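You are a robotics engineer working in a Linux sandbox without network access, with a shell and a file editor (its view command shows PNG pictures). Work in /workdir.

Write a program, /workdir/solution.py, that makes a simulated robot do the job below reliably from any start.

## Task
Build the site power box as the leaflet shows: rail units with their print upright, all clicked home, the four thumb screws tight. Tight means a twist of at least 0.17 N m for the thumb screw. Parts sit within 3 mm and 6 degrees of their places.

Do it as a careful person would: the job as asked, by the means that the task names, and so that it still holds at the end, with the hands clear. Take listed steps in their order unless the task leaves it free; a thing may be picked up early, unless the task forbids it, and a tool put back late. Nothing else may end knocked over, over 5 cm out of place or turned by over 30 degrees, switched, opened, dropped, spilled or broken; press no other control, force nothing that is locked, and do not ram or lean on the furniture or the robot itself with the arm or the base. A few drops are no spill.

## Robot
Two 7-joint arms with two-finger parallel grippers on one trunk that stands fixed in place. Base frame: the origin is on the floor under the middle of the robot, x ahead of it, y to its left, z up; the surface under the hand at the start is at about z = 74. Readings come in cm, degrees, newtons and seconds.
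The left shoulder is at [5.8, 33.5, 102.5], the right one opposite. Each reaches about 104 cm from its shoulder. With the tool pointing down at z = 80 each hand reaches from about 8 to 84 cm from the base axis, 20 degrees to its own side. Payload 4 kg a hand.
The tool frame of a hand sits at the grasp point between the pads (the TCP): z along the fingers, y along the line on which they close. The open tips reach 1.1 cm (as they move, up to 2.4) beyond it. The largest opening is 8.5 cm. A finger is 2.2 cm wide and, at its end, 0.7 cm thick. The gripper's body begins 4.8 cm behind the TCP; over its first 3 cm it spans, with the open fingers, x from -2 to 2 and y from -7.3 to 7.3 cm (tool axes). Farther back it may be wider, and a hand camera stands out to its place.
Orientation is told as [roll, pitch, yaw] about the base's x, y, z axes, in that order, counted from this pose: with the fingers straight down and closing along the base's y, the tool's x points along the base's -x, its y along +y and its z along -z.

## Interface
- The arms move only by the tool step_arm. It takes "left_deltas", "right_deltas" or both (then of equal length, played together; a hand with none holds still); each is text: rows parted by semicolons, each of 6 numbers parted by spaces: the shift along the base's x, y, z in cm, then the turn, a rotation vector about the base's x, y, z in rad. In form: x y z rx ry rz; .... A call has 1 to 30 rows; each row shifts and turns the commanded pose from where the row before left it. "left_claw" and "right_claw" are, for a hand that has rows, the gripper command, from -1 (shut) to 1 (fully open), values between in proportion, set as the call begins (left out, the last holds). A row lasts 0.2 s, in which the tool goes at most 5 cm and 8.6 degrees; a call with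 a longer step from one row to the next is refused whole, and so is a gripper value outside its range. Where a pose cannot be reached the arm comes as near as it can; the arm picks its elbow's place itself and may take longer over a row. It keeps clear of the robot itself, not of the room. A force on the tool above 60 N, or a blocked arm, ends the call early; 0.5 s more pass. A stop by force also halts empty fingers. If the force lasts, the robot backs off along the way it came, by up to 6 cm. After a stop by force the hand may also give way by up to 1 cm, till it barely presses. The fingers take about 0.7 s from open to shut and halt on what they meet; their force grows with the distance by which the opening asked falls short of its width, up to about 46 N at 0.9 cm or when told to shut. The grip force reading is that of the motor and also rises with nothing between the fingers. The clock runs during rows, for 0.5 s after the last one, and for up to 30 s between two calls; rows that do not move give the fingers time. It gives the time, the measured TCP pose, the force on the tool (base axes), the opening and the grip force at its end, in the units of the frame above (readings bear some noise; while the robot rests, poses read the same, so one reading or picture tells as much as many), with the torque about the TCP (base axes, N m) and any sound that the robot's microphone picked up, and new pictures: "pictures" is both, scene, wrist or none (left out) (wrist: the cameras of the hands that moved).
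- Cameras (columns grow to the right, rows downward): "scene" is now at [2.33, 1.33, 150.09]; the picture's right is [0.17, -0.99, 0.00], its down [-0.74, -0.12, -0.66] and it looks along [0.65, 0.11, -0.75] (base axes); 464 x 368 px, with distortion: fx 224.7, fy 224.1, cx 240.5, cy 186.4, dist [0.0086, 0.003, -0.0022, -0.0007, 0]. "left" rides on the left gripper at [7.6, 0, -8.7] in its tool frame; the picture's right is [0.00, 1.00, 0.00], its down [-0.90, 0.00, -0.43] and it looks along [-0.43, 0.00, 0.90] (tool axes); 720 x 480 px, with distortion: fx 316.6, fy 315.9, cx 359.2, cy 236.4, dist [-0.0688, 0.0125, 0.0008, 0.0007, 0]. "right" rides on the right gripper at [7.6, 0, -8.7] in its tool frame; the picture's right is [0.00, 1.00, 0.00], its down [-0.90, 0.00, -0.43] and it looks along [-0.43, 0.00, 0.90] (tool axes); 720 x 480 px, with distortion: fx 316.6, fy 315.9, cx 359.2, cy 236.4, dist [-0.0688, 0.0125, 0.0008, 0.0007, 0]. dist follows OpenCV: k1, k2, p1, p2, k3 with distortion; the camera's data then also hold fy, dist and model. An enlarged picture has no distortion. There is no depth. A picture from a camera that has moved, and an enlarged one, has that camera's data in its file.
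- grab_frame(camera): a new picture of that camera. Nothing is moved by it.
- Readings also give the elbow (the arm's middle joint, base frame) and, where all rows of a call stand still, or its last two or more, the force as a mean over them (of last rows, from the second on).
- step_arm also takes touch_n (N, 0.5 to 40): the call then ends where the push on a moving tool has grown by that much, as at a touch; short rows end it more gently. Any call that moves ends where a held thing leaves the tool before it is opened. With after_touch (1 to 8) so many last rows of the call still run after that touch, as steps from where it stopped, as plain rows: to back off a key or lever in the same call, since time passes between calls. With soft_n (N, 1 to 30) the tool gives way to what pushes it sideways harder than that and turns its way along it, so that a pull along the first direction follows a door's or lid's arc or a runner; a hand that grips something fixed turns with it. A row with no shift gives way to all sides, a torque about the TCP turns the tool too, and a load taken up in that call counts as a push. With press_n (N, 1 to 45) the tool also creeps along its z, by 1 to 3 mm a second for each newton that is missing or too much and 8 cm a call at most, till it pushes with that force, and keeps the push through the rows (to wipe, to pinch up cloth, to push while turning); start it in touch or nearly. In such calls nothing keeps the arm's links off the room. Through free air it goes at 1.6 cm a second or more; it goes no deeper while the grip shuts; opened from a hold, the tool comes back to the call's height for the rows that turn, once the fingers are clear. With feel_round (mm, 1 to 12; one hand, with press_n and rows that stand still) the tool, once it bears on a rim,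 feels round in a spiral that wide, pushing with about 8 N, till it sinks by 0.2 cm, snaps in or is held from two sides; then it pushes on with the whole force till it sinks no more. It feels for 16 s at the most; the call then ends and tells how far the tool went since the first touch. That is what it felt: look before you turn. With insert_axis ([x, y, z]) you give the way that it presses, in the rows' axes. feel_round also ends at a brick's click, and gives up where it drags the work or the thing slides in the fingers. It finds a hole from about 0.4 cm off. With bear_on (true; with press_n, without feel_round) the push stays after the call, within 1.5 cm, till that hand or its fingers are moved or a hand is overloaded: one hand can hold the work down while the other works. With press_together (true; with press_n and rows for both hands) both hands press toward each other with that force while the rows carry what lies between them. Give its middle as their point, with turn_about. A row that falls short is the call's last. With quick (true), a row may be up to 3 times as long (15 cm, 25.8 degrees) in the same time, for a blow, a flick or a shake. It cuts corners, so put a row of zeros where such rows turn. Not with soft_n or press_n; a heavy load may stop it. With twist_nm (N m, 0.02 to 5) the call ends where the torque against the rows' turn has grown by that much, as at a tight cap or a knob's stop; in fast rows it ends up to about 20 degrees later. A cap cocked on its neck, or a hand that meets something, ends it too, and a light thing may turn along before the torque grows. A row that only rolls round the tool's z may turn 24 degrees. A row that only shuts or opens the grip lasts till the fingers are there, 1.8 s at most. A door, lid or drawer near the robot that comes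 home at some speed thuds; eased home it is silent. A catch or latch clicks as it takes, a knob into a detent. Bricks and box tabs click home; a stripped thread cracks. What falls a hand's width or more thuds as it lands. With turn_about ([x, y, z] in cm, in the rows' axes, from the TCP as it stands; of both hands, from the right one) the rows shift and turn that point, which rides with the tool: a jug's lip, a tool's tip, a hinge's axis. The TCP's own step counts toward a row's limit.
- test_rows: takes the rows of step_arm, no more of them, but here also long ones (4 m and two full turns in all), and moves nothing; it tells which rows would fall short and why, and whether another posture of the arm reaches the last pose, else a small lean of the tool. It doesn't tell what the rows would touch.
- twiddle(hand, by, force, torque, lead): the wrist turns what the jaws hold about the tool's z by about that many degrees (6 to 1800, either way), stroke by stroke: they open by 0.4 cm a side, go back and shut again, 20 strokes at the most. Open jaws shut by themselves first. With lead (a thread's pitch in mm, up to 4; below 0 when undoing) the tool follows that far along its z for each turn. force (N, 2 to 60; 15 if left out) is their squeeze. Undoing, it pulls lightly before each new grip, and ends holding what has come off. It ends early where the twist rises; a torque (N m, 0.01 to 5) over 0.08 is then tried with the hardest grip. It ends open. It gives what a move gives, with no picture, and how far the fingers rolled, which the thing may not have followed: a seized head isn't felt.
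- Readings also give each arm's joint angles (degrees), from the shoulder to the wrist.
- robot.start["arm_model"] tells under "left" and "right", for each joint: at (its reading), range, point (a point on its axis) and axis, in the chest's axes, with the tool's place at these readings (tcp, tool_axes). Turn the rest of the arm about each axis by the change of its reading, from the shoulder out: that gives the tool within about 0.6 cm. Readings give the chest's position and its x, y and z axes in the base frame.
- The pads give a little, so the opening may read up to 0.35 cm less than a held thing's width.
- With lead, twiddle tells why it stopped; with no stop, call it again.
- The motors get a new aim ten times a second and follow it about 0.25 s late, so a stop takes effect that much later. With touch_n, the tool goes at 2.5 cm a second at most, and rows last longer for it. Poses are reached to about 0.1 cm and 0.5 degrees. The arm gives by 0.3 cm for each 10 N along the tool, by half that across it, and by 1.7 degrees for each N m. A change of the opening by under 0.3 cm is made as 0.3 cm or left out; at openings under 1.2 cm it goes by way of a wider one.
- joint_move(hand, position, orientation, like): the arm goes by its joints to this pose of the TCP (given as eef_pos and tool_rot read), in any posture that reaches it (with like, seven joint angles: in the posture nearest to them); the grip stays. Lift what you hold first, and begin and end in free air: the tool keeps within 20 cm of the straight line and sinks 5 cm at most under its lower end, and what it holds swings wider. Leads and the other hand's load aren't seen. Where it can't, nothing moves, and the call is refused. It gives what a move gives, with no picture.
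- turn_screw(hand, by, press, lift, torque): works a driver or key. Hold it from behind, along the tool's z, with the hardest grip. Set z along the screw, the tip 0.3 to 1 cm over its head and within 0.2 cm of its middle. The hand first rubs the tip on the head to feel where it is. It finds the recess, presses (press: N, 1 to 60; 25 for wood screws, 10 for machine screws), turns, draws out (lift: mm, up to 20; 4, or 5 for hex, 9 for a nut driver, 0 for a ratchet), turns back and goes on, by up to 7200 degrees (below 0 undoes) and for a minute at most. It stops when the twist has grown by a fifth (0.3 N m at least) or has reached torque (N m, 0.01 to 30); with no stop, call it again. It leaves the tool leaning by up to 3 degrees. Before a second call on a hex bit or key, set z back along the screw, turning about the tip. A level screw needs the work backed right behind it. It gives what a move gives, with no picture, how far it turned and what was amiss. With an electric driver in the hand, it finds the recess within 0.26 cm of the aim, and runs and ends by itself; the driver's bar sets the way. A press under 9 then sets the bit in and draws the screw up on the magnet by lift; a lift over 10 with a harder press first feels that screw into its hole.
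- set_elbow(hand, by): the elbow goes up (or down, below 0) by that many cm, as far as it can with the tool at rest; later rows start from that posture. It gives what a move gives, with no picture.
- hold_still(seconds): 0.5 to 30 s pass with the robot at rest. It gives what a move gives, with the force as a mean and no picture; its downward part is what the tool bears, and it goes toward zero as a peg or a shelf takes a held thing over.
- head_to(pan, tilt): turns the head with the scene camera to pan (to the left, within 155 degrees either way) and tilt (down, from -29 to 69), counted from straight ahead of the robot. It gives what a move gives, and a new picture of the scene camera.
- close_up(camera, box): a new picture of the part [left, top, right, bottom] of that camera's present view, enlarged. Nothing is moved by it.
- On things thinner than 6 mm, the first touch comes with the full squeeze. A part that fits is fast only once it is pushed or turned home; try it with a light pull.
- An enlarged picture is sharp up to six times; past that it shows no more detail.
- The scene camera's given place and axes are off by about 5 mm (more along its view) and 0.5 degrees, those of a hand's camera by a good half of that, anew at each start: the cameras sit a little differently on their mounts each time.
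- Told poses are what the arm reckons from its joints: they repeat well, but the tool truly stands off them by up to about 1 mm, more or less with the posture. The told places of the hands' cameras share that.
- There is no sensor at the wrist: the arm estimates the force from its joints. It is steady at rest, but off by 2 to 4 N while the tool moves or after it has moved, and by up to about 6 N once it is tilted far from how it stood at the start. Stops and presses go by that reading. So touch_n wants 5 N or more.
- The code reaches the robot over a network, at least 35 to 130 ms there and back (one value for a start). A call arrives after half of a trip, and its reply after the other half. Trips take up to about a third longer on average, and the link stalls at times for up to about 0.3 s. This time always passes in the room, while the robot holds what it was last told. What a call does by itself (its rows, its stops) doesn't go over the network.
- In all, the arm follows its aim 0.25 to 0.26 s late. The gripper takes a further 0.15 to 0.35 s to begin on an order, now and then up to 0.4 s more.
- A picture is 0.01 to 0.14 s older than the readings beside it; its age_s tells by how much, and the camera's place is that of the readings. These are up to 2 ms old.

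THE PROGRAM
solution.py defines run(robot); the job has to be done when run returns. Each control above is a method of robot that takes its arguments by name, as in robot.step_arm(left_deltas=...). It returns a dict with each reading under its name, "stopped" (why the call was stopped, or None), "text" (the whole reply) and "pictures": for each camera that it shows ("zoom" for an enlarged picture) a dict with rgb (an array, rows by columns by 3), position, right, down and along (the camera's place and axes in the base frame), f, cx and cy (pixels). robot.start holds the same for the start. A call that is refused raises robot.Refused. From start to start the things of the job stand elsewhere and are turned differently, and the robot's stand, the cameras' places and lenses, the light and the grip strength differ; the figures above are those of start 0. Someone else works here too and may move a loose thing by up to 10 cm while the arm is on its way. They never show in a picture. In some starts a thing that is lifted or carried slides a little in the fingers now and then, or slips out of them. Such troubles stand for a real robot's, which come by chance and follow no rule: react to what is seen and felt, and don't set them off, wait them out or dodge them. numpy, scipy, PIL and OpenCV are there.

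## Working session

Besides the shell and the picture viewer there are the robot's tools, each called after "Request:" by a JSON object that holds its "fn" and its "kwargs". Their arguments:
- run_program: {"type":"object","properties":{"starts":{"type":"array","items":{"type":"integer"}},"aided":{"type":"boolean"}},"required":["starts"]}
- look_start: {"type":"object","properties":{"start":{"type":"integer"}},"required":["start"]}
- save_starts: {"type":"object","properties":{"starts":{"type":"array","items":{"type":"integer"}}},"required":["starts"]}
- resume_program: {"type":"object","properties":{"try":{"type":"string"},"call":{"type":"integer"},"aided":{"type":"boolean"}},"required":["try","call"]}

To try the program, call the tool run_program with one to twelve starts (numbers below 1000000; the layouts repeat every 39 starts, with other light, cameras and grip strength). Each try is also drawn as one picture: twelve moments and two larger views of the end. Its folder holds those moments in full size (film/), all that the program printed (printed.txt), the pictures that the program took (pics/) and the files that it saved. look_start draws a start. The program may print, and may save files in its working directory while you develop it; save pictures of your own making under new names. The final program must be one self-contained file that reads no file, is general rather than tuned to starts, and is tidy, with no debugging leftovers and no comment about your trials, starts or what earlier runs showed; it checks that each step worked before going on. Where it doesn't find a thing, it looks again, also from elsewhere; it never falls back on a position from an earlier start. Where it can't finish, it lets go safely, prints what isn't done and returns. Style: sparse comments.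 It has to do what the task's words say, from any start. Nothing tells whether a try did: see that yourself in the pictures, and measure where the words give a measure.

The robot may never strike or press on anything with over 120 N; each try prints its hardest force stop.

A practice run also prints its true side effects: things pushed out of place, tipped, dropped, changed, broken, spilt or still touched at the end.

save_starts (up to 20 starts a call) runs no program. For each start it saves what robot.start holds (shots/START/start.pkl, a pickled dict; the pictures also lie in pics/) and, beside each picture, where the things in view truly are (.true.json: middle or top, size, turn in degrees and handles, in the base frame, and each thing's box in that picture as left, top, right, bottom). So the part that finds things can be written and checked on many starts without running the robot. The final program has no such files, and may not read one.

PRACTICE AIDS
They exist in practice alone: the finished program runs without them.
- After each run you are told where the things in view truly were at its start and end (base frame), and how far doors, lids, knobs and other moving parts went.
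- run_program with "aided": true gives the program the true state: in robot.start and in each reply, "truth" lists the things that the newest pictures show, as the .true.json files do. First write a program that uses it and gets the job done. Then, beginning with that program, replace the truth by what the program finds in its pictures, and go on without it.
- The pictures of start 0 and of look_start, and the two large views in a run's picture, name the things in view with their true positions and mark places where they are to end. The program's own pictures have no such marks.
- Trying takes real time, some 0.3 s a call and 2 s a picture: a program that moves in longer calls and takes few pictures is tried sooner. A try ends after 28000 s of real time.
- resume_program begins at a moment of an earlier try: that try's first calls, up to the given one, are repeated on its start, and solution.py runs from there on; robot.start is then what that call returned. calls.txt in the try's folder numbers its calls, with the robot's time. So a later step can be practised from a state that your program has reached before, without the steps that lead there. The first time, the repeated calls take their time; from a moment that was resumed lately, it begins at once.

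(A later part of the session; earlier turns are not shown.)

```bash
cd /workdir; cat src/60_job.py
```

```text
# ---------------------------------------------------------------- the job

AHEAD, AT_HAND = (150, 10, 570, 290), (70, 10, 650, 397)
WIDE_VIEWS = [(-19, 16), (-19, 45), (7, 45), (7, 16)]
CLOSE_VIEWS = [(-22, 11), (-22, 32), (-22, 53), (0, 53), (0, 32), (0, 11), (20, 11), (20, 32), (20, 53)]
ROUND_VIEWS = [(40, range(90, 271, 30), (0, 25, 45)), (33, (100, 115, 130), (45,)), (33, (230, 245, 260), (45,))]
CLICKING = RAIL_UNITS + OUTLETS + [WINDOW]
TIGHT = 0.22


class Job:
    def __init__(self, robot):
        readings = dict(robot.start)
        self.arms = [Arm(robot, name, readings) for name in HANDS]
        self.scene = Scene(table_middle(robot.start["pictures"]["scene"]))
        self.active = self.arms[0]

    def park(self, arm):
        arm.travel(pose((36, 48 * arm.kinematics.side, 105), turn("z", 180) @ DOWN), self.scene.relief(), opening=WIDEST)

    def use(self, arm):
        if self.active is not arm:
            self.park(self.active)
        self.active = arm

    # ------------------------------------------------------------ looking

    def overlook(self, point, far, arms=None, yaws=range(90, 271, 30), leans=(0, 25, 45)):
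        """A picture of a point from far cm away, or None if there is no way there."""
        choices = []
        for arm in arms or self.arms:
            turns = pose(rotation=(turn("z", yaws)[:, None] @ turn("y", leans) @ DOWN).reshape(-1, 3, 3))
            cameras = turns @ arm.mount
            tools = pose(point - far * cameras[:, :3, :3] @ unit(np.array([0, -0.27, 1])) - cameras[:, :3, 3]) @ turns
            costs = arm.kinematics.strain(tools) + angle(arm.aim, tools) / 90 + 3 * (arm is not self.active)
            choices.append((costs.min(), arm, tools[costs.argmin()]))
        cost, arm, tool = min(choices, key=lambda choice: choice[0])
        if np.isfinite(cost):
            with suppress(Failed):
                self.use(arm)
                arm.travel(tool, self.scene.relief(), opening=WIDEST)
                return arm.picture(AHEAD)

    def sweep(self, arm, views, far):
        """Pictures of the arm's half of the table, one by one."""
        for x, y in views:
            place = np.r_[self.scene.table + (x, y * arm.kinematics.side), TABLE_Z]
            picture = self.overlook(place, far, [arm], [180], [25]) or self.overlook(place, far - 3, [arm])
            if picture:
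                yield picture

    def survey(self):
        scene, pictures = self.scene, []
        for arm in self.arms:
            arm.line(raised(arm.aim, max(0, 105 - arm.aim[2, 3])), opening=WIDEST)
        for arm in self.arms[::-1]:
            own = list(self.sweep(arm, WIDE_VIEWS, 48))
            own += filter(None, [self.overlook(np.r_[scene.table - (9, 0), TABLE_Z], 36, [arm], [yaw]) for yaw in (115, 245)])
            arm.camera.balance(own)
            pictures += own
        scene.align(pictures)
        scene.search(pictures, LARGE, single=True)
        calibrate(pictures, scene.known, [])
        scene.find_leaflet(pictures)
        scene.search(pictures)
        calibrate(pictures, [t for t in scene.known if t.kind not in (LEAFLET, WINDOW, SCREW, BUSBAR)], [])
        if scene.lost:
            self.recover([place for picture in pictures for place in scene.strangers(picture)])

    def rescan(self, place, wanted=()):
        """Looks at a place from above and, while one of the wanted things is missing, from two sides."""
        scene, pictures, focus, missing = self.scene, [], place, wanted
        for far, yaws, leans in ROUND_VIEWS:
            if missing and len(pictures) == 1:
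                focus = scene.trace(missing[0], pictures, place)
            if (missing or not pictures) and (picture := self.overlook(np.r_[focus[:2], TABLE_Z + 2], far, None, yaws, leans)):
                pictures.append(picture)
                scene.recheck(pictures)
                scene.search(pictures, levels=[SURE])
                missing = [thing for thing in wanted if thing.pose is None and thing.kind.holds]
        if pictures:
            for thing in missing:
                scene.hunt(thing, pictures, focus)
            scene.confirm(pictures[0], place)
            scene.search(pictures, levels=[CONVINCING] * 2)

    def recover(self, suspects=()):
        """Looks for lost things: where they were and at unexplained places, then all over the table and in the case."""
        scene, tried = self.scene, []
        for _ in range(3):
            for thing in scene.lost:
                if thing.pose is None and thing.last is not None:
                    place, thing.last = thing.last, None
                    self.rescan(place, [thing])
        for place in suspects:
            if scene.lost and all(np.linalg.norm(place - other) > 8 for other in tried):
                tried.append(place)
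                self.rescan(place)
        for arm in sorted(self.arms, key=lambda arm: arm is not self.active):
            views = self.sweep(arm, CLOSE_VIEWS, 36)
            while scene.lost and (picture := next(views, None)):
                scene.recheck([picture])
                scene.search([picture])
                tried += scene.strangers(picture)
        for place in [t.centre for t in scene.known if t is scene.case] + tried[:6]:
            if scene.lost:
                self.rescan(place, scene.lost)
        for thing in scene.lost:
            thing.last = None

    def find(self, kind):
        """The loose things of a kind; those astray come before the others."""
        scene = self.scene
        if any(t.last is not None for t in scene.lost) or not {kind, CASE} <= {t.kind for t in scene.known}:
            self.recover()
        for wanted in (CASE, kind):
            if not any(t.kind is wanted for t in scene.known):
                raise Failed(f"the {wanted.name} is not to be seen")
        things = [t for t in scene.known if t.kind is kind]
        return [t for t in things if t.astray] or things

    def look(self, arm, focus, slides=SLIDES[:1]):
        """Checks the surroundings of a point from where the hand is; returns the places near it that are unexplained."""
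        scene, picture = self.scene, arm.picture(AT_HAND, shadow=1.0)
        carried = self.check_hold(arm, picture, slides) if arm.held else []
        scene.confirm(picture, focus, carried)
        return [place for place in scene.strangers(picture, carried) if np.linalg.norm((place - focus)[:2]) < 10]

    def check_hold(self, arm, picture, slides):
        """Measures how the thing lies in the fingers."""
        thing, others, pads = arm.held, self.scene.parts(), backed(arm.tool, 1 - fingertip(arm.gap))
        if arm.emptied:
            raise Failed(f"the {thing.kind.name} slipped")
        thing.pose = arm.tool @ arm.hold
        thing.merit = refit(thing, [picture], others, IN_HAND, SLID, pads, slides)
        if thing.merit < BELIED * thing.kind.plainness:
            thing.merit = refit(thing, [picture], others, IN_HAND, SLID, pads, SLIDES)
        thing.oriented = thing.oriented or orient(thing, [picture], others)
        arm.hold = inv(arm.tool) @ thing.pose
        return thing.parts

    def approach(self, kind, seat):
        """Plans a move and checks it from close by until it holds."""
        scene, move, seen, examined = self.scene, None, None, False
        for attempt in range(7):
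            things = self.find(kind)
            move = next_move(scene, self.arms, [move.thing] if move and move.thing in things else things, seat, move)
            arm, thing = move.arm, move.thing
            view = arm.within_reach(standoff(move.tool))
            if seen is thing and arm is self.active and (attempt > 3 or distance(arm.aim, view) < 8 and angle(arm.aim, view) < 35):
                return move
            with move.shunned_on_failure():
                self.use(arm)
                arm.travel(view, self.scene.relief(), [move.tool], WIDEST)
            odd = self.look(arm, thing.centre)
            seen = thing if all(t.last is None for t in scene.lost) else None
            if seen and not examined and (odd or move.anchor is not None and not thing.oriented):
                self.rescan(odd[0] if odd else thing.centre)
                seen, examined = None, True
        raise Failed(f"the {kind.name} could not be made out")

    # ------------------------------------------------------------ handling

    def take(self, move):
        arm, thing, grasp, tool = move.arm, move.thing, move.grasp, move.tool
        along_pads = unit(Z - tool[2, 1] * tool[:3, 1])
        way = [pose(2.5 * along_pads) @ tool] * bool(along_pads[2] < 0.98) + [tool]
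        arm.travel(way[0], self.scene.relief(), way, grasp.opening)
        if not all(arm.lower(at, 12, 0.3) for at in way):
            raise Failed(f"the fingers met something at the {thing.kind.name}")
        arm.grip(0.0)
        if thing.kind is SCREW and SCREW_HEAD < arm.gap < grasp.width:
            grasp = grasp._replace(width=round(arm.gap, 1))
        if not -0.45 < arm.gap - grasp.width < 0.25:
            arm.grip(grasp.opening)
            arm.line(raised(way[0], 2))
            self.scene.lose(thing, gone=True)
            raise Failed(f"the fingers did not close on the {thing.kind.name}")
        arm.held, arm.hold, arm.grasp, arm.clicked = thing, inv(grasp.tool), grasp, False
        self.scene.things.remove(thing)

    def drag(self, move):
        arm, thing, tool = move.arm, move.thing, move.tool
        shift = move.goal @ inv(thing.pose)
        arm.travel(tool, self.scene.relief(), [shift @ tool], 0.0)
        arm.lower(raised(tool, -0.6), 7, 0)
        if abs(arm.tool[2, 3] - tool[2, 3]) < 0.4:
            pressing = raised(arm.aim, -0.25)
            arm.run([pressing] + glide(pressing, shift @ pressing, 0.6))
            thing.pose = move.goal
        arm.line(raised(arm.aim, 2.5), 0.6)
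        thing.handled += 1
        self.scene.lose(thing)

    def release(self, arm):
        thing = arm.held
        thing.pose = arm.tool @ arm.hold
        arm.grip(arm.grasp.opening)
        arm.held = None
        arm.line(raised(arm.aim, 2.5), 1.25)
        return thing

    def leave(self, thing, astray=False):
        """Enters a thing that the hand has let go of among those that lie about."""
        self.scene.things.append(thing)
        thing.astray, thing.trust, thing.handled, thing.shunned = astray, 1, thing.handled + 1, []
        if astray or thing.kind.at_rest(thing.pose):
            thing.put(thing.pose)
        else:
            self.scene.lose(thing, gone=True)

    def hover(self, move, slides=SLIDES[:1]):
        """Lifts the held thing, brings it straight over its place and returns the tool's pose at that place."""
        arm, scene = move.arm, self.scene
        arm.free(glide(arm.aim, raised(arm.aim, 1.5), 0.75))
        for _ in range(3):
            arm.travel(move.goal @ inv(arm.hold), scene.relief())
            self.look(arm, move.goal[:3, 3], slides)
            if move.anchor is not None and move.anchor.pose is None:
                raise Failed("the case has moved")
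            tool = move.goal @ inv(arm.hold)
            above = raised(tool, arm.aim[2, 3] - tool[2, 3])
            if distance(above, arm.aim) < 1 and angle(above, arm.aim) < 6:
                break
        planned = move.goal @ arm.grasp.tool
        slid = distance(tool, planned) > 0.5 or angle(tool, planned) > 5
        if slid and not has_room(tool[None], arm.grasp.width, arm.grasp.opening, scene.relief(), 0.4)[0]:
            raise Failed(f"the {move.thing.kind.name} has slid in the fingers")
        arm.free(glide(arm.aim, above))
        return tool

    def set_down(self, move):
        arm = move.arm
        tool = self.hover(move)
        if not arm.lower(raised(tool, -0.15), 10, 0.8):
            if not arm.emptied:
                self.scene.block(move.goal)
            raise Failed(f"the {move.thing.kind.name} could not be set down")
        self.leave(self.release(arm))

    def feel_in(self, arm, tool, radius):
        """Lowers the held thing at its place, then at spots around that, until it sinks in."""
        kind = arm.held.kind
        allowed, step = 0.7 if kind in RAIL_UNITS + OUTLETS else 0.32, 0.2 if kind is SCREW else 2.0
        if kind is SCREW:
            arm.lower(raised(tool, 1.3), 10, 0.3)
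        for aside in [0 * X, *(turn("z", np.arange(0, 360, 60)) @ X * radius)]:
            spot = pose(aside) @ tool
            if aside.any():
                arm.free([raised(arm.aim, 0.6), raised(spot, arm.aim[2, 3] + 0.6 - spot[2, 3])])
            depth = 0.7 if kind is SCREW else 1.5
            sunk = arm.lower(raised(spot, -depth), 10, depth + allowed, step)
            log("  proud %.2f" % (arm.tool[2, 3] - tool[2, 3]))
            if arm.emptied:
                raise Failed(f"the {kind.name} slipped")
            if sunk:
                return arm.tool[2, 3] - tool[2, 3] > -0.6 * depth
        return False

    def press_home(self, arm):
        """Presses the held part down; one that should click and does not is pressed harder and tried with a light pull."""
        kind = arm.held.kind
        if kind not in (SCREW, COVER):
            arm.line(raised(arm.aim, -5), 1.0, touch_n=40)
        if kind not in CLICKING or arm.clicked:
            return True
        rest = arm.aim
        arm.run(glide(rest, raised(rest, -1.5), 0.3) + [raised(rest, -1.5), rest])
        if arm.clicked or arm.line(raised(rest, 1), 0.25, touch_n=7)["stopped"]:
            arm.line(rest)
            return True
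        return False

    def seat(self, move):
        arm, thing, kind = move.arm, move.thing, move.thing.kind
        twins = move.goal @ kind.same
        home = kind in CLICKING and np.any((distance(twins, thing.pose) < 0.5) & (angle(twins, thing.pose) < 5)) and self.press_home(arm)
        for radius, slides in ((0.15, SLIDES[:1]), (0.3, SLIDES), (0.2, SLIDES)):
            home = home or self.feel_in(arm, self.hover(move, slides), radius) and self.press_home(arm)
        if not home:
            raise Failed(f"the {kind.name} does not go into its place")
        self.release(arm)

    def run_down(self, arm, stroke):
        """Turns a screw with the full grip: first past the length of its thread, then until a slow twist meets the torque."""
        step = angle(stroke[0], stroke[1])
        for turned in np.arange(0, 2 * SCREW_TURN, step * (len(stroke) - 1)):
            arm.grip(0.0)
            if abs(arm.gap - SCREW_HEAD) > 0.4:
                raise Failed("the fingers did not close on the thumb screw")
            slow = round(22 / step) if turned > SCREW_TURN + 90 else 0
            if slow and "torque" in (arm.line(stroke[slow], 1.7, twist_nm=TIGHT)["stopped"] or ""):
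                return
            arm.free(stroke[slow + 1:])
            arm.grip(SCREW_HEAD + 1)
            arm.free(stroke[-2::-1])
        raise Failed("a thumb screw does not tighten")

    def tighten(self, screw, seat):
        scene = self.scene
        arm, stroke = best_stroke(scene, sorted(self.arms, key=lambda arm: arm is not self.active), screw, seat)
        log("NOTE stroke", arm.name, len(stroke), tilt(stroke[0]).round())
        self.use(arm)
        arm.travel(arm.within_reach(standoff(scene.case.pose @ stroke[0])), scene.relief(), scene.case.pose @ stroke, WIDEST)
        self.look(arm, screw.centre)
        if not self.standing([screw], seat):
            raise Failed("a thumb screw does not stand in its hole")
        stroke = list(scene.case.pose @ stroke)
        arm.travel(stroke[0], scene.relief(), stroke, SCREW_HEAD + 1)
        try:
            if not arm.lower(stroke[0], 12, 0.3):
                raise Failed("the fingers met something at the thumb screw")
            self.run_down(arm, stroke)
        finally:
            arm.grip(SCREW_HEAD + 1)
            arm.line(raised(arm.aim, 3))
        scene.things.remove(screw)

    def standing(self, screws, seat):
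        """The screw that stands in a seat, if any."""
        case = self.scene.case.pose
        return next((s for s in screws if case is not None and s.pose is not None and upright(s.pose) and distance(s.pose, case @ seat) < 0.9), None)

    def let_go(self):
        """Frees the hand: sets down what it holds, or notes where that fell."""
        arm, scene = self.active, self.scene
        for attempt in range(4):
            if arm.emptied:
                thing, arm.held = arm.held, None
                thing.pose = pose(np.clip(arm.trail[:3, 3] - arm.tool[:3, 3], -4, 4)) @ arm.tool @ arm.hold
                scene.things.append(thing)
                scene.lose(thing, gone=True)
                thing.shunned = []
                arm.line(arm.within_reach(raised(arm.aim, 7)))
            with suppress(Failed):
                if arm.held and attempt < 3:
                    self.set_down(Planner(scene, self.arms, arm.held, None).stow(arm))
                elif arm.held:
                    arm.lower(raised(arm.aim, TABLE_Z - arm.aim[2, 3]), 10, 0)
                    self.leave(self.release(arm))

    def advance(self, kind, seat):
        """One move toward fitting a part; tells whether it is fitted."""
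        things = self.find(kind)
        if kind is SCREW and (screw := self.standing(things, seat)):
            self.tighten(screw, seat)
            return True
        move = self.approach(kind, raised(seat, SCREW_TRAVEL * (kind is SCREW)))
        if not move.grasp.width:
            self.drag(move)
            return False
        with move.shunned_on_failure():
            self.take(move)
        if move.place is None:
            self.let_go()
        elif move.anchor is None:
            self.set_down(move)
        else:
            self.seat(move)
            if kind is not SCREW:
                return True
            move.thing.pose = move.goal
            self.leave(move.thing, astray=True)
        return False

    def fit_part(self, kind, seat):
        """Works on a part until it is fitted; after every second mishap it takes a fresh look at the part and the case."""
        scene, troubles = self.scene, []
        for _ in range(18):
            try:
                if self.advance(kind, seat):
                    return scene.case.seated.append((kind, seat))
            except Failed as failure:
                log("FAILED", failure)
                troubles.append(str(failure))
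                self.let_go()
                if troubles.count(troubles[-1]) > 4:
                    break
                if len(troubles) % 2 == 0 and not scene.lost:
                    for place in [t.centre for t in scene.known if t.kind in (kind, CASE)]:
                        self.rescan(place)
        raise Failed(troubles[-1] if troubles else f"the {kind.name} could not be brought to its place")

    def undone(self):
        return [f"{kind.name} not {'tight' if kind is SCREW else 'fitted'}" for kind, _ in STEPS[len(self.scene.case.seated):]]


def run(robot):
    job = Job(robot)
    try:
        job.survey()
        for kind, place in STEPS:
            job.fit_part(kind, pose(place))
    except Failed as failure:
        print(f"Stopped, as {failure}.")
    for arm in job.arms:
        with suppress(Failed):
            job.park(arm)
    print("Not done: " + ", ".join(job.undone()) if job.undone() else "The power box is built.")
```

```bash
cd /workdir; cat src/35_room.py src/40_arm.py
```

```text
# ---------------------------------------------------------------- room to move, ways to hold

class Relief:
    """The height of the table and of all that stands on it, grown by several margins."""
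    CELL = 0.125
    MARGINS = (0.125, 0.5, 1.25, 2.0)

    def __init__(self, table, parts):
        self.origin = table - TABLE_HALF
        heights = np.full((2 * TABLE_HALF / self.CELL).astype(int), TABLE_Z, np.float32)
        for shape, at in parts:
            for index in np.flatnonzero(~shape.hollow):
                cells = (apply(at, shape.solids[index])[:, :2] - self.origin) / self.CELL
                low, high = np.clip([cells.min(0), cells.max(0) + 2], 0, heights.shape).astype(int)
                window = heights[low[0]:high[0], low[1]:high[1]]
                if window.size:
                    inside = cv2.fillConvexPoly(np.zeros(window.shape, np.uint8), cv2.convexHull(np.int32((cells - low)[:, ::-1] * 8)), 1, shift=3)
                    xs, ys = [self.origin[k] + self.CELL * np.arange(low[k], high[k]) for k in (0, 1)]
                    tops = [-(a * xs[:, None] + b * ys + d) / c for a, b, c, d in shape.planes[shape.owner == index] @ inv(at) if c > 0.3]
                    np.maximum(window, np.min(tops, 0) * inside, out=window)
        widths = [2 * round(margin / self.CELL) + 1 for margin in self.MARGINS]
        kernels = [cv2.getStructuringElement(cv2.MORPH_ELLIPSE if w < 30 else cv2.MORPH_RECT, (w, w)) for w in widths]
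        self.levels = [cv2.dilate(heights, kernel) + margin for kernel, margin in zip(kernels, self.MARGINS)]

    def under(self, points, level):
        cells = np.clip(((points[..., :2] - self.origin) / self.CELL + 0.5).astype(int), 0, np.subtract(self.levels[0].shape, 1))
        return self.levels[level][cells[..., 0], cells[..., 1]]

    def lacking(self, poses, points, level):
        """How much higher each pose has to be for its points to be clear."""
        points = apply(poses, points)
        return (self.under(points, level) - points[..., 2]).max(-1)


@lru_cache(64)
def hand_points(shut, opening):
    tips, links, body = hand_boxes(shut, opening)
    tips = box_points(tips, 0.4)
    return tips[(tips[:, 2] > fingertip(shut) - 0.7) | (np.abs(tips[:, 0]) > 0.74)], box_points(links, 1.1), box_points(body, 2.5)


@lru_cache(64)
def bulk_points(kind):
    corners = kind.shape.corners
    return box_points([np.transpose([corners.min(0), corners.max(0)])], 2.0)


def has_room(tools, widths, openings, relief, give=0.0):
    """Whether the hand, opened for a grasp, is clear of the relief at each tool pose."""
    result = np.zeros(len(tools), bool)
    widths, openings = np.broadcast_to(widths, len(tools)), np.broadcast_to(openings, len(tools))
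    for width, opening in set(zip(widths, openings)):
        rest = np.flatnonzero((widths == width) & (openings == opening))
        for level, points in enumerate(hand_points(width, opening)):
            rest = rest[relief.lacking(tools[rest], points, level) < give]
        result[rest] = True
    return result


class Grasp(NamedTuple):
    """A tool pose in a part's frame, with the gaps shut and open; grasps of one family differ only in their place."""
    tool: np.ndarray
    width: float
    opening: float
    cost: float
    family: int


class Grasps(list):
    """The ways to hold a kind; the spare holds are for awkward cases."""

    def __init__(self, kind, spare):
        super().__init__()
        for width, half, (bottom, top), frame, (least, most), extra in [*kind.holds, *kind.spare * spare]:
            face = grid(spaced(-half, half, 0.15), [0], spaced(bottom, top, 0.15))
            tips, links, body = hand_boxes(width + 0.3, width + 0.3)
            edges = np.vstack([box_points(tips, 0.55) * (1.12, 1, 1), box_points(links, 1.0), box_points(body[1:3], 1.5)])
            reach = min(half + 0.8, 4)
            places = grid(spaced(-reach, reach, 0.15 if half < 3 else 0.8), [0], np.arange(top + 0.1, bottom - 1.2, -0.15))
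            leans = spaced(-most, most, 7.5 if spare else 15)
            for lean, flip in itertools.product(leans[np.abs(leans) >= least], (0, 180)):
                tools = backed(pose(places, turn("y", lean) @ turn("z", flip) @ DOWN), fingertip(width))
                local = apply(inv(tools), face) - (0, 0, fingertip(width))
                touching = (np.abs(local[..., 0]) < 1.1) & (local[..., 2] < 0) & (local[..., 2] > -3.5)
                area = touching.mean(1) * 2 * half * (top - bottom)
                middle = touching @ face / np.maximum(touching.sum(1), 1)[:, None]
                off_centre = np.abs(np.sum(touching * local[..., 0], 1)) / np.maximum(touching.sum(1), 1)
                deep = np.sum(touching * -local[..., 2], 1) / np.maximum(touching.sum(1), 1)
                full = min(2 * half, 2.2) * min(top - bottom, 2.0)
                cost = (0.8 * np.maximum(full / (area + 1e-3), 1) + (middle[:, 0] / max(half / 3, 1)) ** 2 + 2 * off_centre ** 2
                        + np.maximum(deep - 1.3, 0))
                tools, spots, deep, cost = frame @ tools[cost < 5], places[cost < 5], deep[cost < 5], cost[cost < 5] + extra
                points, family = apply(tools, edges), len(self)
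                inside = np.all((points > kind.shape.corners.min(0) - 0.2) & (points < kind.shape.corners.max(0) + 0.2), -1)
                if inside.any():
                    inside[inside] = kind.shape.clearance(points[inside]) < 0.12
                free = np.flatnonzero(~inside.any(1))
                free = free[np.argsort((cost + 0.02 * np.abs(deep - 0.5))[free])]
                for k in free[np.union1d(*[np.unique(spots[free, axis], return_index=True)[1] for axis in (0, 2)])]:
                    self += [Grasp(tools[k], width, min(width + room, WIDEST), cost[k] + tight, family) for room, tight in ((1.1, 0), (0.55, 1.5))]
        self.tools, self.widths, self.openings, self.costs, self.families = map(np.array, zip(*self))


grasps_of = lru_cache(None)(Grasps)


def tilt(tools):
    return np.degrees(np.arccos(np.clip(-tools[..., 2, 2], -1, 1)))


# ---------------------------------------------------------------- arms

class Kinematics:
    UPPER, FORE = 42.08, 31.43
    SWIVELS = np.arange(-45.0, 61.0, 15.0)

    def __init__(self, start, hand):
        model = start["arm_model"][hand]
        points = np.array(model["point"]) + start["chest position"]
        self.side = 1 if hand == "left" else -1
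        self.signs = np.array([-self.side, 1, self.side, 1, self.side, 1, self.side])
        self.shoulder = np.r_[points[0, :2], points[1, 2]]
        self.hand = np.linalg.norm(np.subtract(model["tcp"], model["point"][5]))
        self.limits = np.array(model["range"])
        self.flange = np.eye(3)
        self.flange = self.chain(model["at"])[0][:3, :3].T @ np.array(model["tool_axes"]).T

    def chain(self, joints):
        """Tool pose, and each joint's axis and place."""
        frame, place, axes, places = np.eye(3), self.shoulder, [], []
        for k, length in enumerate((0, 0, self.UPPER, 0, self.FORE, 0, self.hand)):
            axes.append(self.signs[k] * frame[:, 1 if k % 2 else 2])
            places.append(place)
            frame = frame @ turn("y" if k % 2 else "z", self.signs[k] * joints[k])
            place = place + length * frame[:, 2]
        return pose(place, frame @ self.flange), np.array(axes), np.array(places)

    def margin(self, joints):
        return np.minimum(joints - self.limits[:, 0], self.limits[:, 1] - joints)

    def solve(self, tools):
        """The best elbow-up posture for each tool pose, and its strain (inf when out of reach)."""
        wrist = backed(tools, self.hand)[..., None, :3, 3]
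        length = np.linalg.norm(wrist - self.shoulder, axis=-1, keepdims=True)
        out = (wrist - self.shoulder) / length
        along = (self.UPPER ** 2 - self.FORE ** 2 + length ** 2) / (2 * length)
        aside, swivel = unit(np.cross(Z, out)), np.radians(self.SWIVELS)[:, None]
        bend = np.cos(swivel) * np.cross(out, aside) + self.side * np.sin(swivel) * aside
        elbow = along * out + np.sqrt(np.maximum(self.UPPER ** 2 - along ** 2, 0)) * bend

        def polar(v):
            return np.degrees(np.arctan2(v[..., 1], v[..., 0])), np.degrees(np.arccos(np.clip(unit(v)[..., 2], -1, 1)))

        j1, j2 = polar(elbow)
        behind = np.sum(elbow[..., :2] * out[..., :2], -1) < 0
        j1, j2 = np.where(behind, j1 - 180 * np.sign(j1), j1), np.where(behind, -j2, j2)
        frame = turn("z", j1) @ turn("y", j2)
        j3, j4 = polar(np.einsum("...ji,...j->...i", frame, length * out - elbow))
        rest = np.swapaxes(frame @ turn("z", j3) @ turn("y", j4), -1, -2) @ tools[..., None, :3, :3] @ self.flange.T
        j5, j6 = polar(rest[..., 2])
        j7 = np.degrees(np.arctan2(rest[..., 2, 1], -rest[..., 2, 0]))
        joints = np.stack([j1, j2, j3, j4, j5, j6, j7], -1) * self.signs
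        margin = self.margin(joints)[..., [0, 1, 2, 4, 5, 6]].min(-1)
        slack, outward = self.UPPER + self.FORE - length[..., 0], wrist[..., 1] * self.side
        strain = (((self.SWIVELS - 7) / 35) ** 2 + (np.maximum(30 - margin, 0) / 12) ** 2 + (np.maximum(30 - j6, 0) / 12) ** 2
                  + (np.maximum(np.abs(j5) - j6 - 20, 0) / 40) ** 2
                  + (np.maximum(5 - slack, 0) / 2) ** 2 + (np.maximum(j4 - 115, 0) / 12) ** 2 + (np.minimum(outward + 8, 0) / 12) ** 2)
        in_the_way = (wrist[..., 0] < 24) & (outward < 45) | (wrist[..., 0] < 12) | (outward < -27)
        strain[(margin < 6) | (slack < 0.8) | (j4 > 136) | (j6 < 10) | in_the_way] = np.inf
        best = strain.argmin(-1)[..., None]
        return np.take_along_axis(joints, best[..., None], -2)[..., 0, :], np.take_along_axis(strain, best, -1)[..., 0]

    def strain(self, tools):
        return self.solve(tools)[1]

    def follow(self, joints, path):
        """The posture after following a path with the least joint motion, or None if a joint runs out."""
        joints = np.array(joints, float)
        for goal in path:
            for _ in range(3):
                tool, axes, places = self.chain(joints)
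                jacobian = np.r_[np.cross(axes, tool[:3, 3] - places).T / 100, axes.T]
                error = np.r_[(goal[:3, 3] - tool[:3, 3]) / 100, rotvec(goal[:3, :3] @ tool[:3, :3].T)]
                joints += np.degrees(jacobian.T @ np.linalg.solve(jacobian @ jacobian.T + 1e-5 * np.eye(6), error))
            if self.margin(joints).min() < 2 or np.linalg.norm(error) > 0.005:
                return None
        return joints


def glide(a, b, step=4.8, extra_turns=0, pivot=0.0):
    """Poses from a to b. The point pivot cm behind the tool goes straight; the roll may go the long way round."""
    a, b = backed(a, pivot), backed(b, pivot)
    swing = rotvec(aligning(a[:3, 2], b[:3, 2]))
    roll = heading((spin(swing) @ a[:3, :3]).T @ b[:3, :3]) + 360 * extra_turns
    n = int(np.ceil(max(distance(a, b), np.hypot(np.degrees(np.linalg.norm(swing)), roll) * 4.8 / 8.3, 1e-3) / step))
    t = np.arange(1, n + 1)[:, None] / n
    return list(backed(pose(a[:3, 3] + t * (b[:3, 3] - a[:3, 3]), spin(t * swing) @ a[:3, :3] @ turn("z", t[:, 0] * roll)), -pivot))


def arch(path, lacking):
    """The lowest arch over a path that gives each pose the height it lacks, in steps as long as a row allows."""
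    path = np.array(path)
    heights = path[:, 2, 3] + np.maximum(lacking, 0)
    along = np.arange(len(path))
    points = np.r_[np.c_[along, heights], [[0, 0], [along[-1], 0]]]
    knots = np.sort([k for k in ConvexHull(points).vertices if k < len(path)])
    path[:, 2, 3] = np.interp(along, knots, heights[knots])
    dense = [path[0]] + [at for a, b in zip(path, path[1:]) for at in glide(a, b, 1.0)]
    kept = dense[:1]
    for at, following in zip(dense[1:], dense[2:]):
        if distance(kept[-1], following) > 4.9 or angle(kept[-1], following) > 8.4:
            kept.append(at)
    return kept + dense[-1:]


class Arm:
    def __init__(self, robot, name, readings):
        self.robot, self.name, self.readings = robot, name, readings
        self.kinematics, self.camera = Kinematics(robot.start, name), Camera()
        self.aim, self.trail, self.opening = self.tool, self.tool, WIDEST
        self.mount = inv(self.tool) @ camera_pose(robot.start["pictures"][name])
        self.held = self.hold = self.grasp = None
        self.clicked = False

    def reading(self, key):
        return np.array(self.readings[f"{self.name}_{key}"], float)

    @property
    def tool(self):
        return pose(self.reading("eef_pos"), Rotation.from_euler("xyz", self.reading("tool_rot"), degrees=True).as_matrix() @ DOWN)

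    @property
    def gap(self):
        return float(self.reading("finger_gap"))

    @property
    def emptied(self):
        return self.held is not None and self.gap < self.grasp.width - 0.5

    @property
    def bulk(self):
        """Points all over the hand and what it holds."""
        points = box_points(sum(hand_boxes(min(self.gap, self.opening), max(self.gap, self.opening)), []), 2.5)
        return np.vstack([points, apply(self.hold, bulk_points(self.held.kind))]) if self.held else points

    def call(self, control, **arguments):
        try:
            reply = getattr(self.robot, control)(**arguments)
        except self.robot.Refused as refusal:
            raise Failed(f"{control} was refused: {refusal}") from refusal
        self.readings.update(reply)
        self.clicked |= any("heard" in line and "snap" in line for line in reply["text"].splitlines())
        return reply

    def run(self, path, opening=None, **options):
        """Plays tool poses as rows and returns the last reply."""
        if opening is not None:
            self.opening = opening
            options[f"{self.name}_claw"] = float(np.clip(2 * opening / WIDEST - 1, -1, 1))
        for first in range(0, len(path), 30):
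            steps = list(itertools.pairwise([self.aim] + path[first:first + 30]))
            rows = [np.r_[b[:3, 3] - a[:3, 3], rotvec(b[:3, :3] @ a[:3, :3].T)] for a, b in steps]
            text = ";".join(" ".join(f"{v:.5f}" for v in row) for row in rows)
            reply = self.call("step_arm", **{f"{self.name}_deltas": text}, **options)
            self.trail, self.aim = self.aim, steps[-1][1]
            if reply["stopped"]:
                way = np.array([at for a, b in steps for at in [a] + glide(a, b, 0.05)])
                self.aim = way[np.argmin(distance(way, self.tool) + angle(way, self.tool) / 10)]
                break
        return reply

    def line(self, goal, step=4.8, **options):
        return self.run(glide(self.aim, goal, step), **options)

    def grip(self, opening):
        return self.run([self.aim], opening=opening)

    def swing(self, goal):
        joints = self.kinematics.solve(goal)[0]
        euler = Rotation.from_matrix(goal[:3, :3] @ DOWN).as_euler("xyz", degrees=True)
        self.call("joint_move", hand=self.name, position=goal[:3, 3].tolist(), orientation=euler.tolist(), like=joints.round(1).tolist())
        self.aim = goal

    def picture(self, box, shadow=0.25):
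        reply = self.call("close_up", camera=self.name, box=list(box))
        return Picture(reply["pictures"]["zoom"], self.camera, self.tool, self.gap, shadow)

    def lower(self, goal, force, near, step=2.0):
        """Goes toward goal until the hand is near it or is stopped twice at one place."""
        stop = None
        while self.line(goal, step, touch_n=force)["stopped"] and not self.emptied and distance(self.tool, goal) > near:
            if stop is not None and distance(stop, self.tool) < 0.3:
                break
            stop = self.tool
        return distance(self.tool, goal) <= near and not self.emptied

    def over(self, line, relief):
        """The rows' poses for a line of poses, lifted where the relief is in the way."""
        path = arch(line, relief.lacking(np.array(line), self.bulk, 3))
        return (glide(line[0], path[0], 3.0) if distance(line[0], path[0]) > 0.1 else []) + path[1:]

    def route(self, start, joints, goal, relief, then):
        """The shortest path over the relief to a pose above goal from which the arm can go on, best without folding the wrist over."""
        paths = [self.over([start] + glide(start, goal, 1.5, extra_turns, self.kinematics.hand), relief) for extra_turns in (0, 1, -1)]
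        folding = None
        for path in sorted(paths, key=len):
            reached = self.kinematics.follow(joints, path + [goal, *then])
            if reached is not None and self.comfortable(reached):
                if reached[5] > 0:
                    return path
                folding = folding or path
        return folding

    def within_reach(self, tool):
        """The pose, drawn toward the shoulder as far as need be."""
        inward = unit((self.kinematics.shoulder - tool[:3, 3]) * (1, 1, 0))
        tools = pose(np.outer([0, 1.5, 3, 4.5], inward)) @ tool
        return tools[np.argmax(np.isfinite(self.kinematics.strain(tools)))]

    def comfortable(self, joints):
        elbow_up = self.kinematics.chain(joints)[2][3, 2] > self.kinematics.shoulder[2] + 2
        return self.kinematics.margin(joints).min() > 4 and elbow_up and abs(joints[2]) < 125 and (joints[5] > -45 or self.held is not None)

    def travel(self, goal, relief, then=(), opening=None):
        """Goes to goal, or as far above it as the relief asks."""
        self.opening = self.opening if opening is None else opening
        for afresh in (False, True):
            if afresh:
                self.unwind(goal, relief, then)
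            path = self.route(self.aim, self.reading("joint angles"), goal, relief, then)
            if path is not None:
                self.free(path + path[-1:], opening)
                self.aim = self.tool
                if distance(self.aim, path[-1]) < 1 and angle(self.aim, path[-1]) < 3:
                    return
        raise Failed(f"the {self.name} arm finds no way")

    def free(self, path, opening=None):
        """Plays a path on which nothing should be met or lost."""
        stopped = self.run(path, opening)["stopped"]
        if stopped or self.emptied:
            raise Failed(f"the {self.name} arm was interrupted: {stopped}")

    def hubs(self, like):
        """High, near poses that are turned much like the given one, the easiest first."""
        level = pose((0, 0, 0), aligning(like[:3, 2], -Z) @ like[:3, :3])
        turns = np.concatenate([yawed([0, -20, 20]) @ level, pose(rotation=like[None, :3, :3])])
        hubs = (pose(grid([42, 50], self.kinematics.side * np.array([5, 20, 35, 50]), [101]))[:, None] @ turns).reshape(-1, 4, 4)
        costs = self.kinematics.strain(hubs) + distance(hubs, like) / 20 + angle(hubs, like) / 40 + (hubs[:, 0, 3] - 42) / 8
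        return hubs[np.argsort(costs)[:np.isfinite(costs).sum()]]

    def unwind(self, goal, relief, then):
        """Takes a fresh posture, high above the table, from which goal can be reached."""
        fit_for_goal = (hub for hub in self.hubs(goal)[:12] if self.route(hub, self.kinematics.solve(hub)[0], goal, relief, then))
        fresh = list(itertools.islice(fit_for_goal, 3))
        if not fresh:
            raise Failed(f"the {self.name} arm finds no way")
        inward = pose((42, self.kinematics.side * np.clip(self.aim[1, 3] * self.kinematics.side, 15, 50), 101), self.aim[:3, :3])
        joints = self.reading("joint angles")
        paths = (self.route(self.aim, joints, hub, relief, ()) for hub in [*self.hubs(self.aim)[:6], inward])
        self.free(next(filter(None, paths), None) or glide(self.aim, raised(self.aim, max(0, 101 - self.aim[2, 3]))))
        for hub in fresh:
            with suppress(Failed):
                return self.swing(hub)
```

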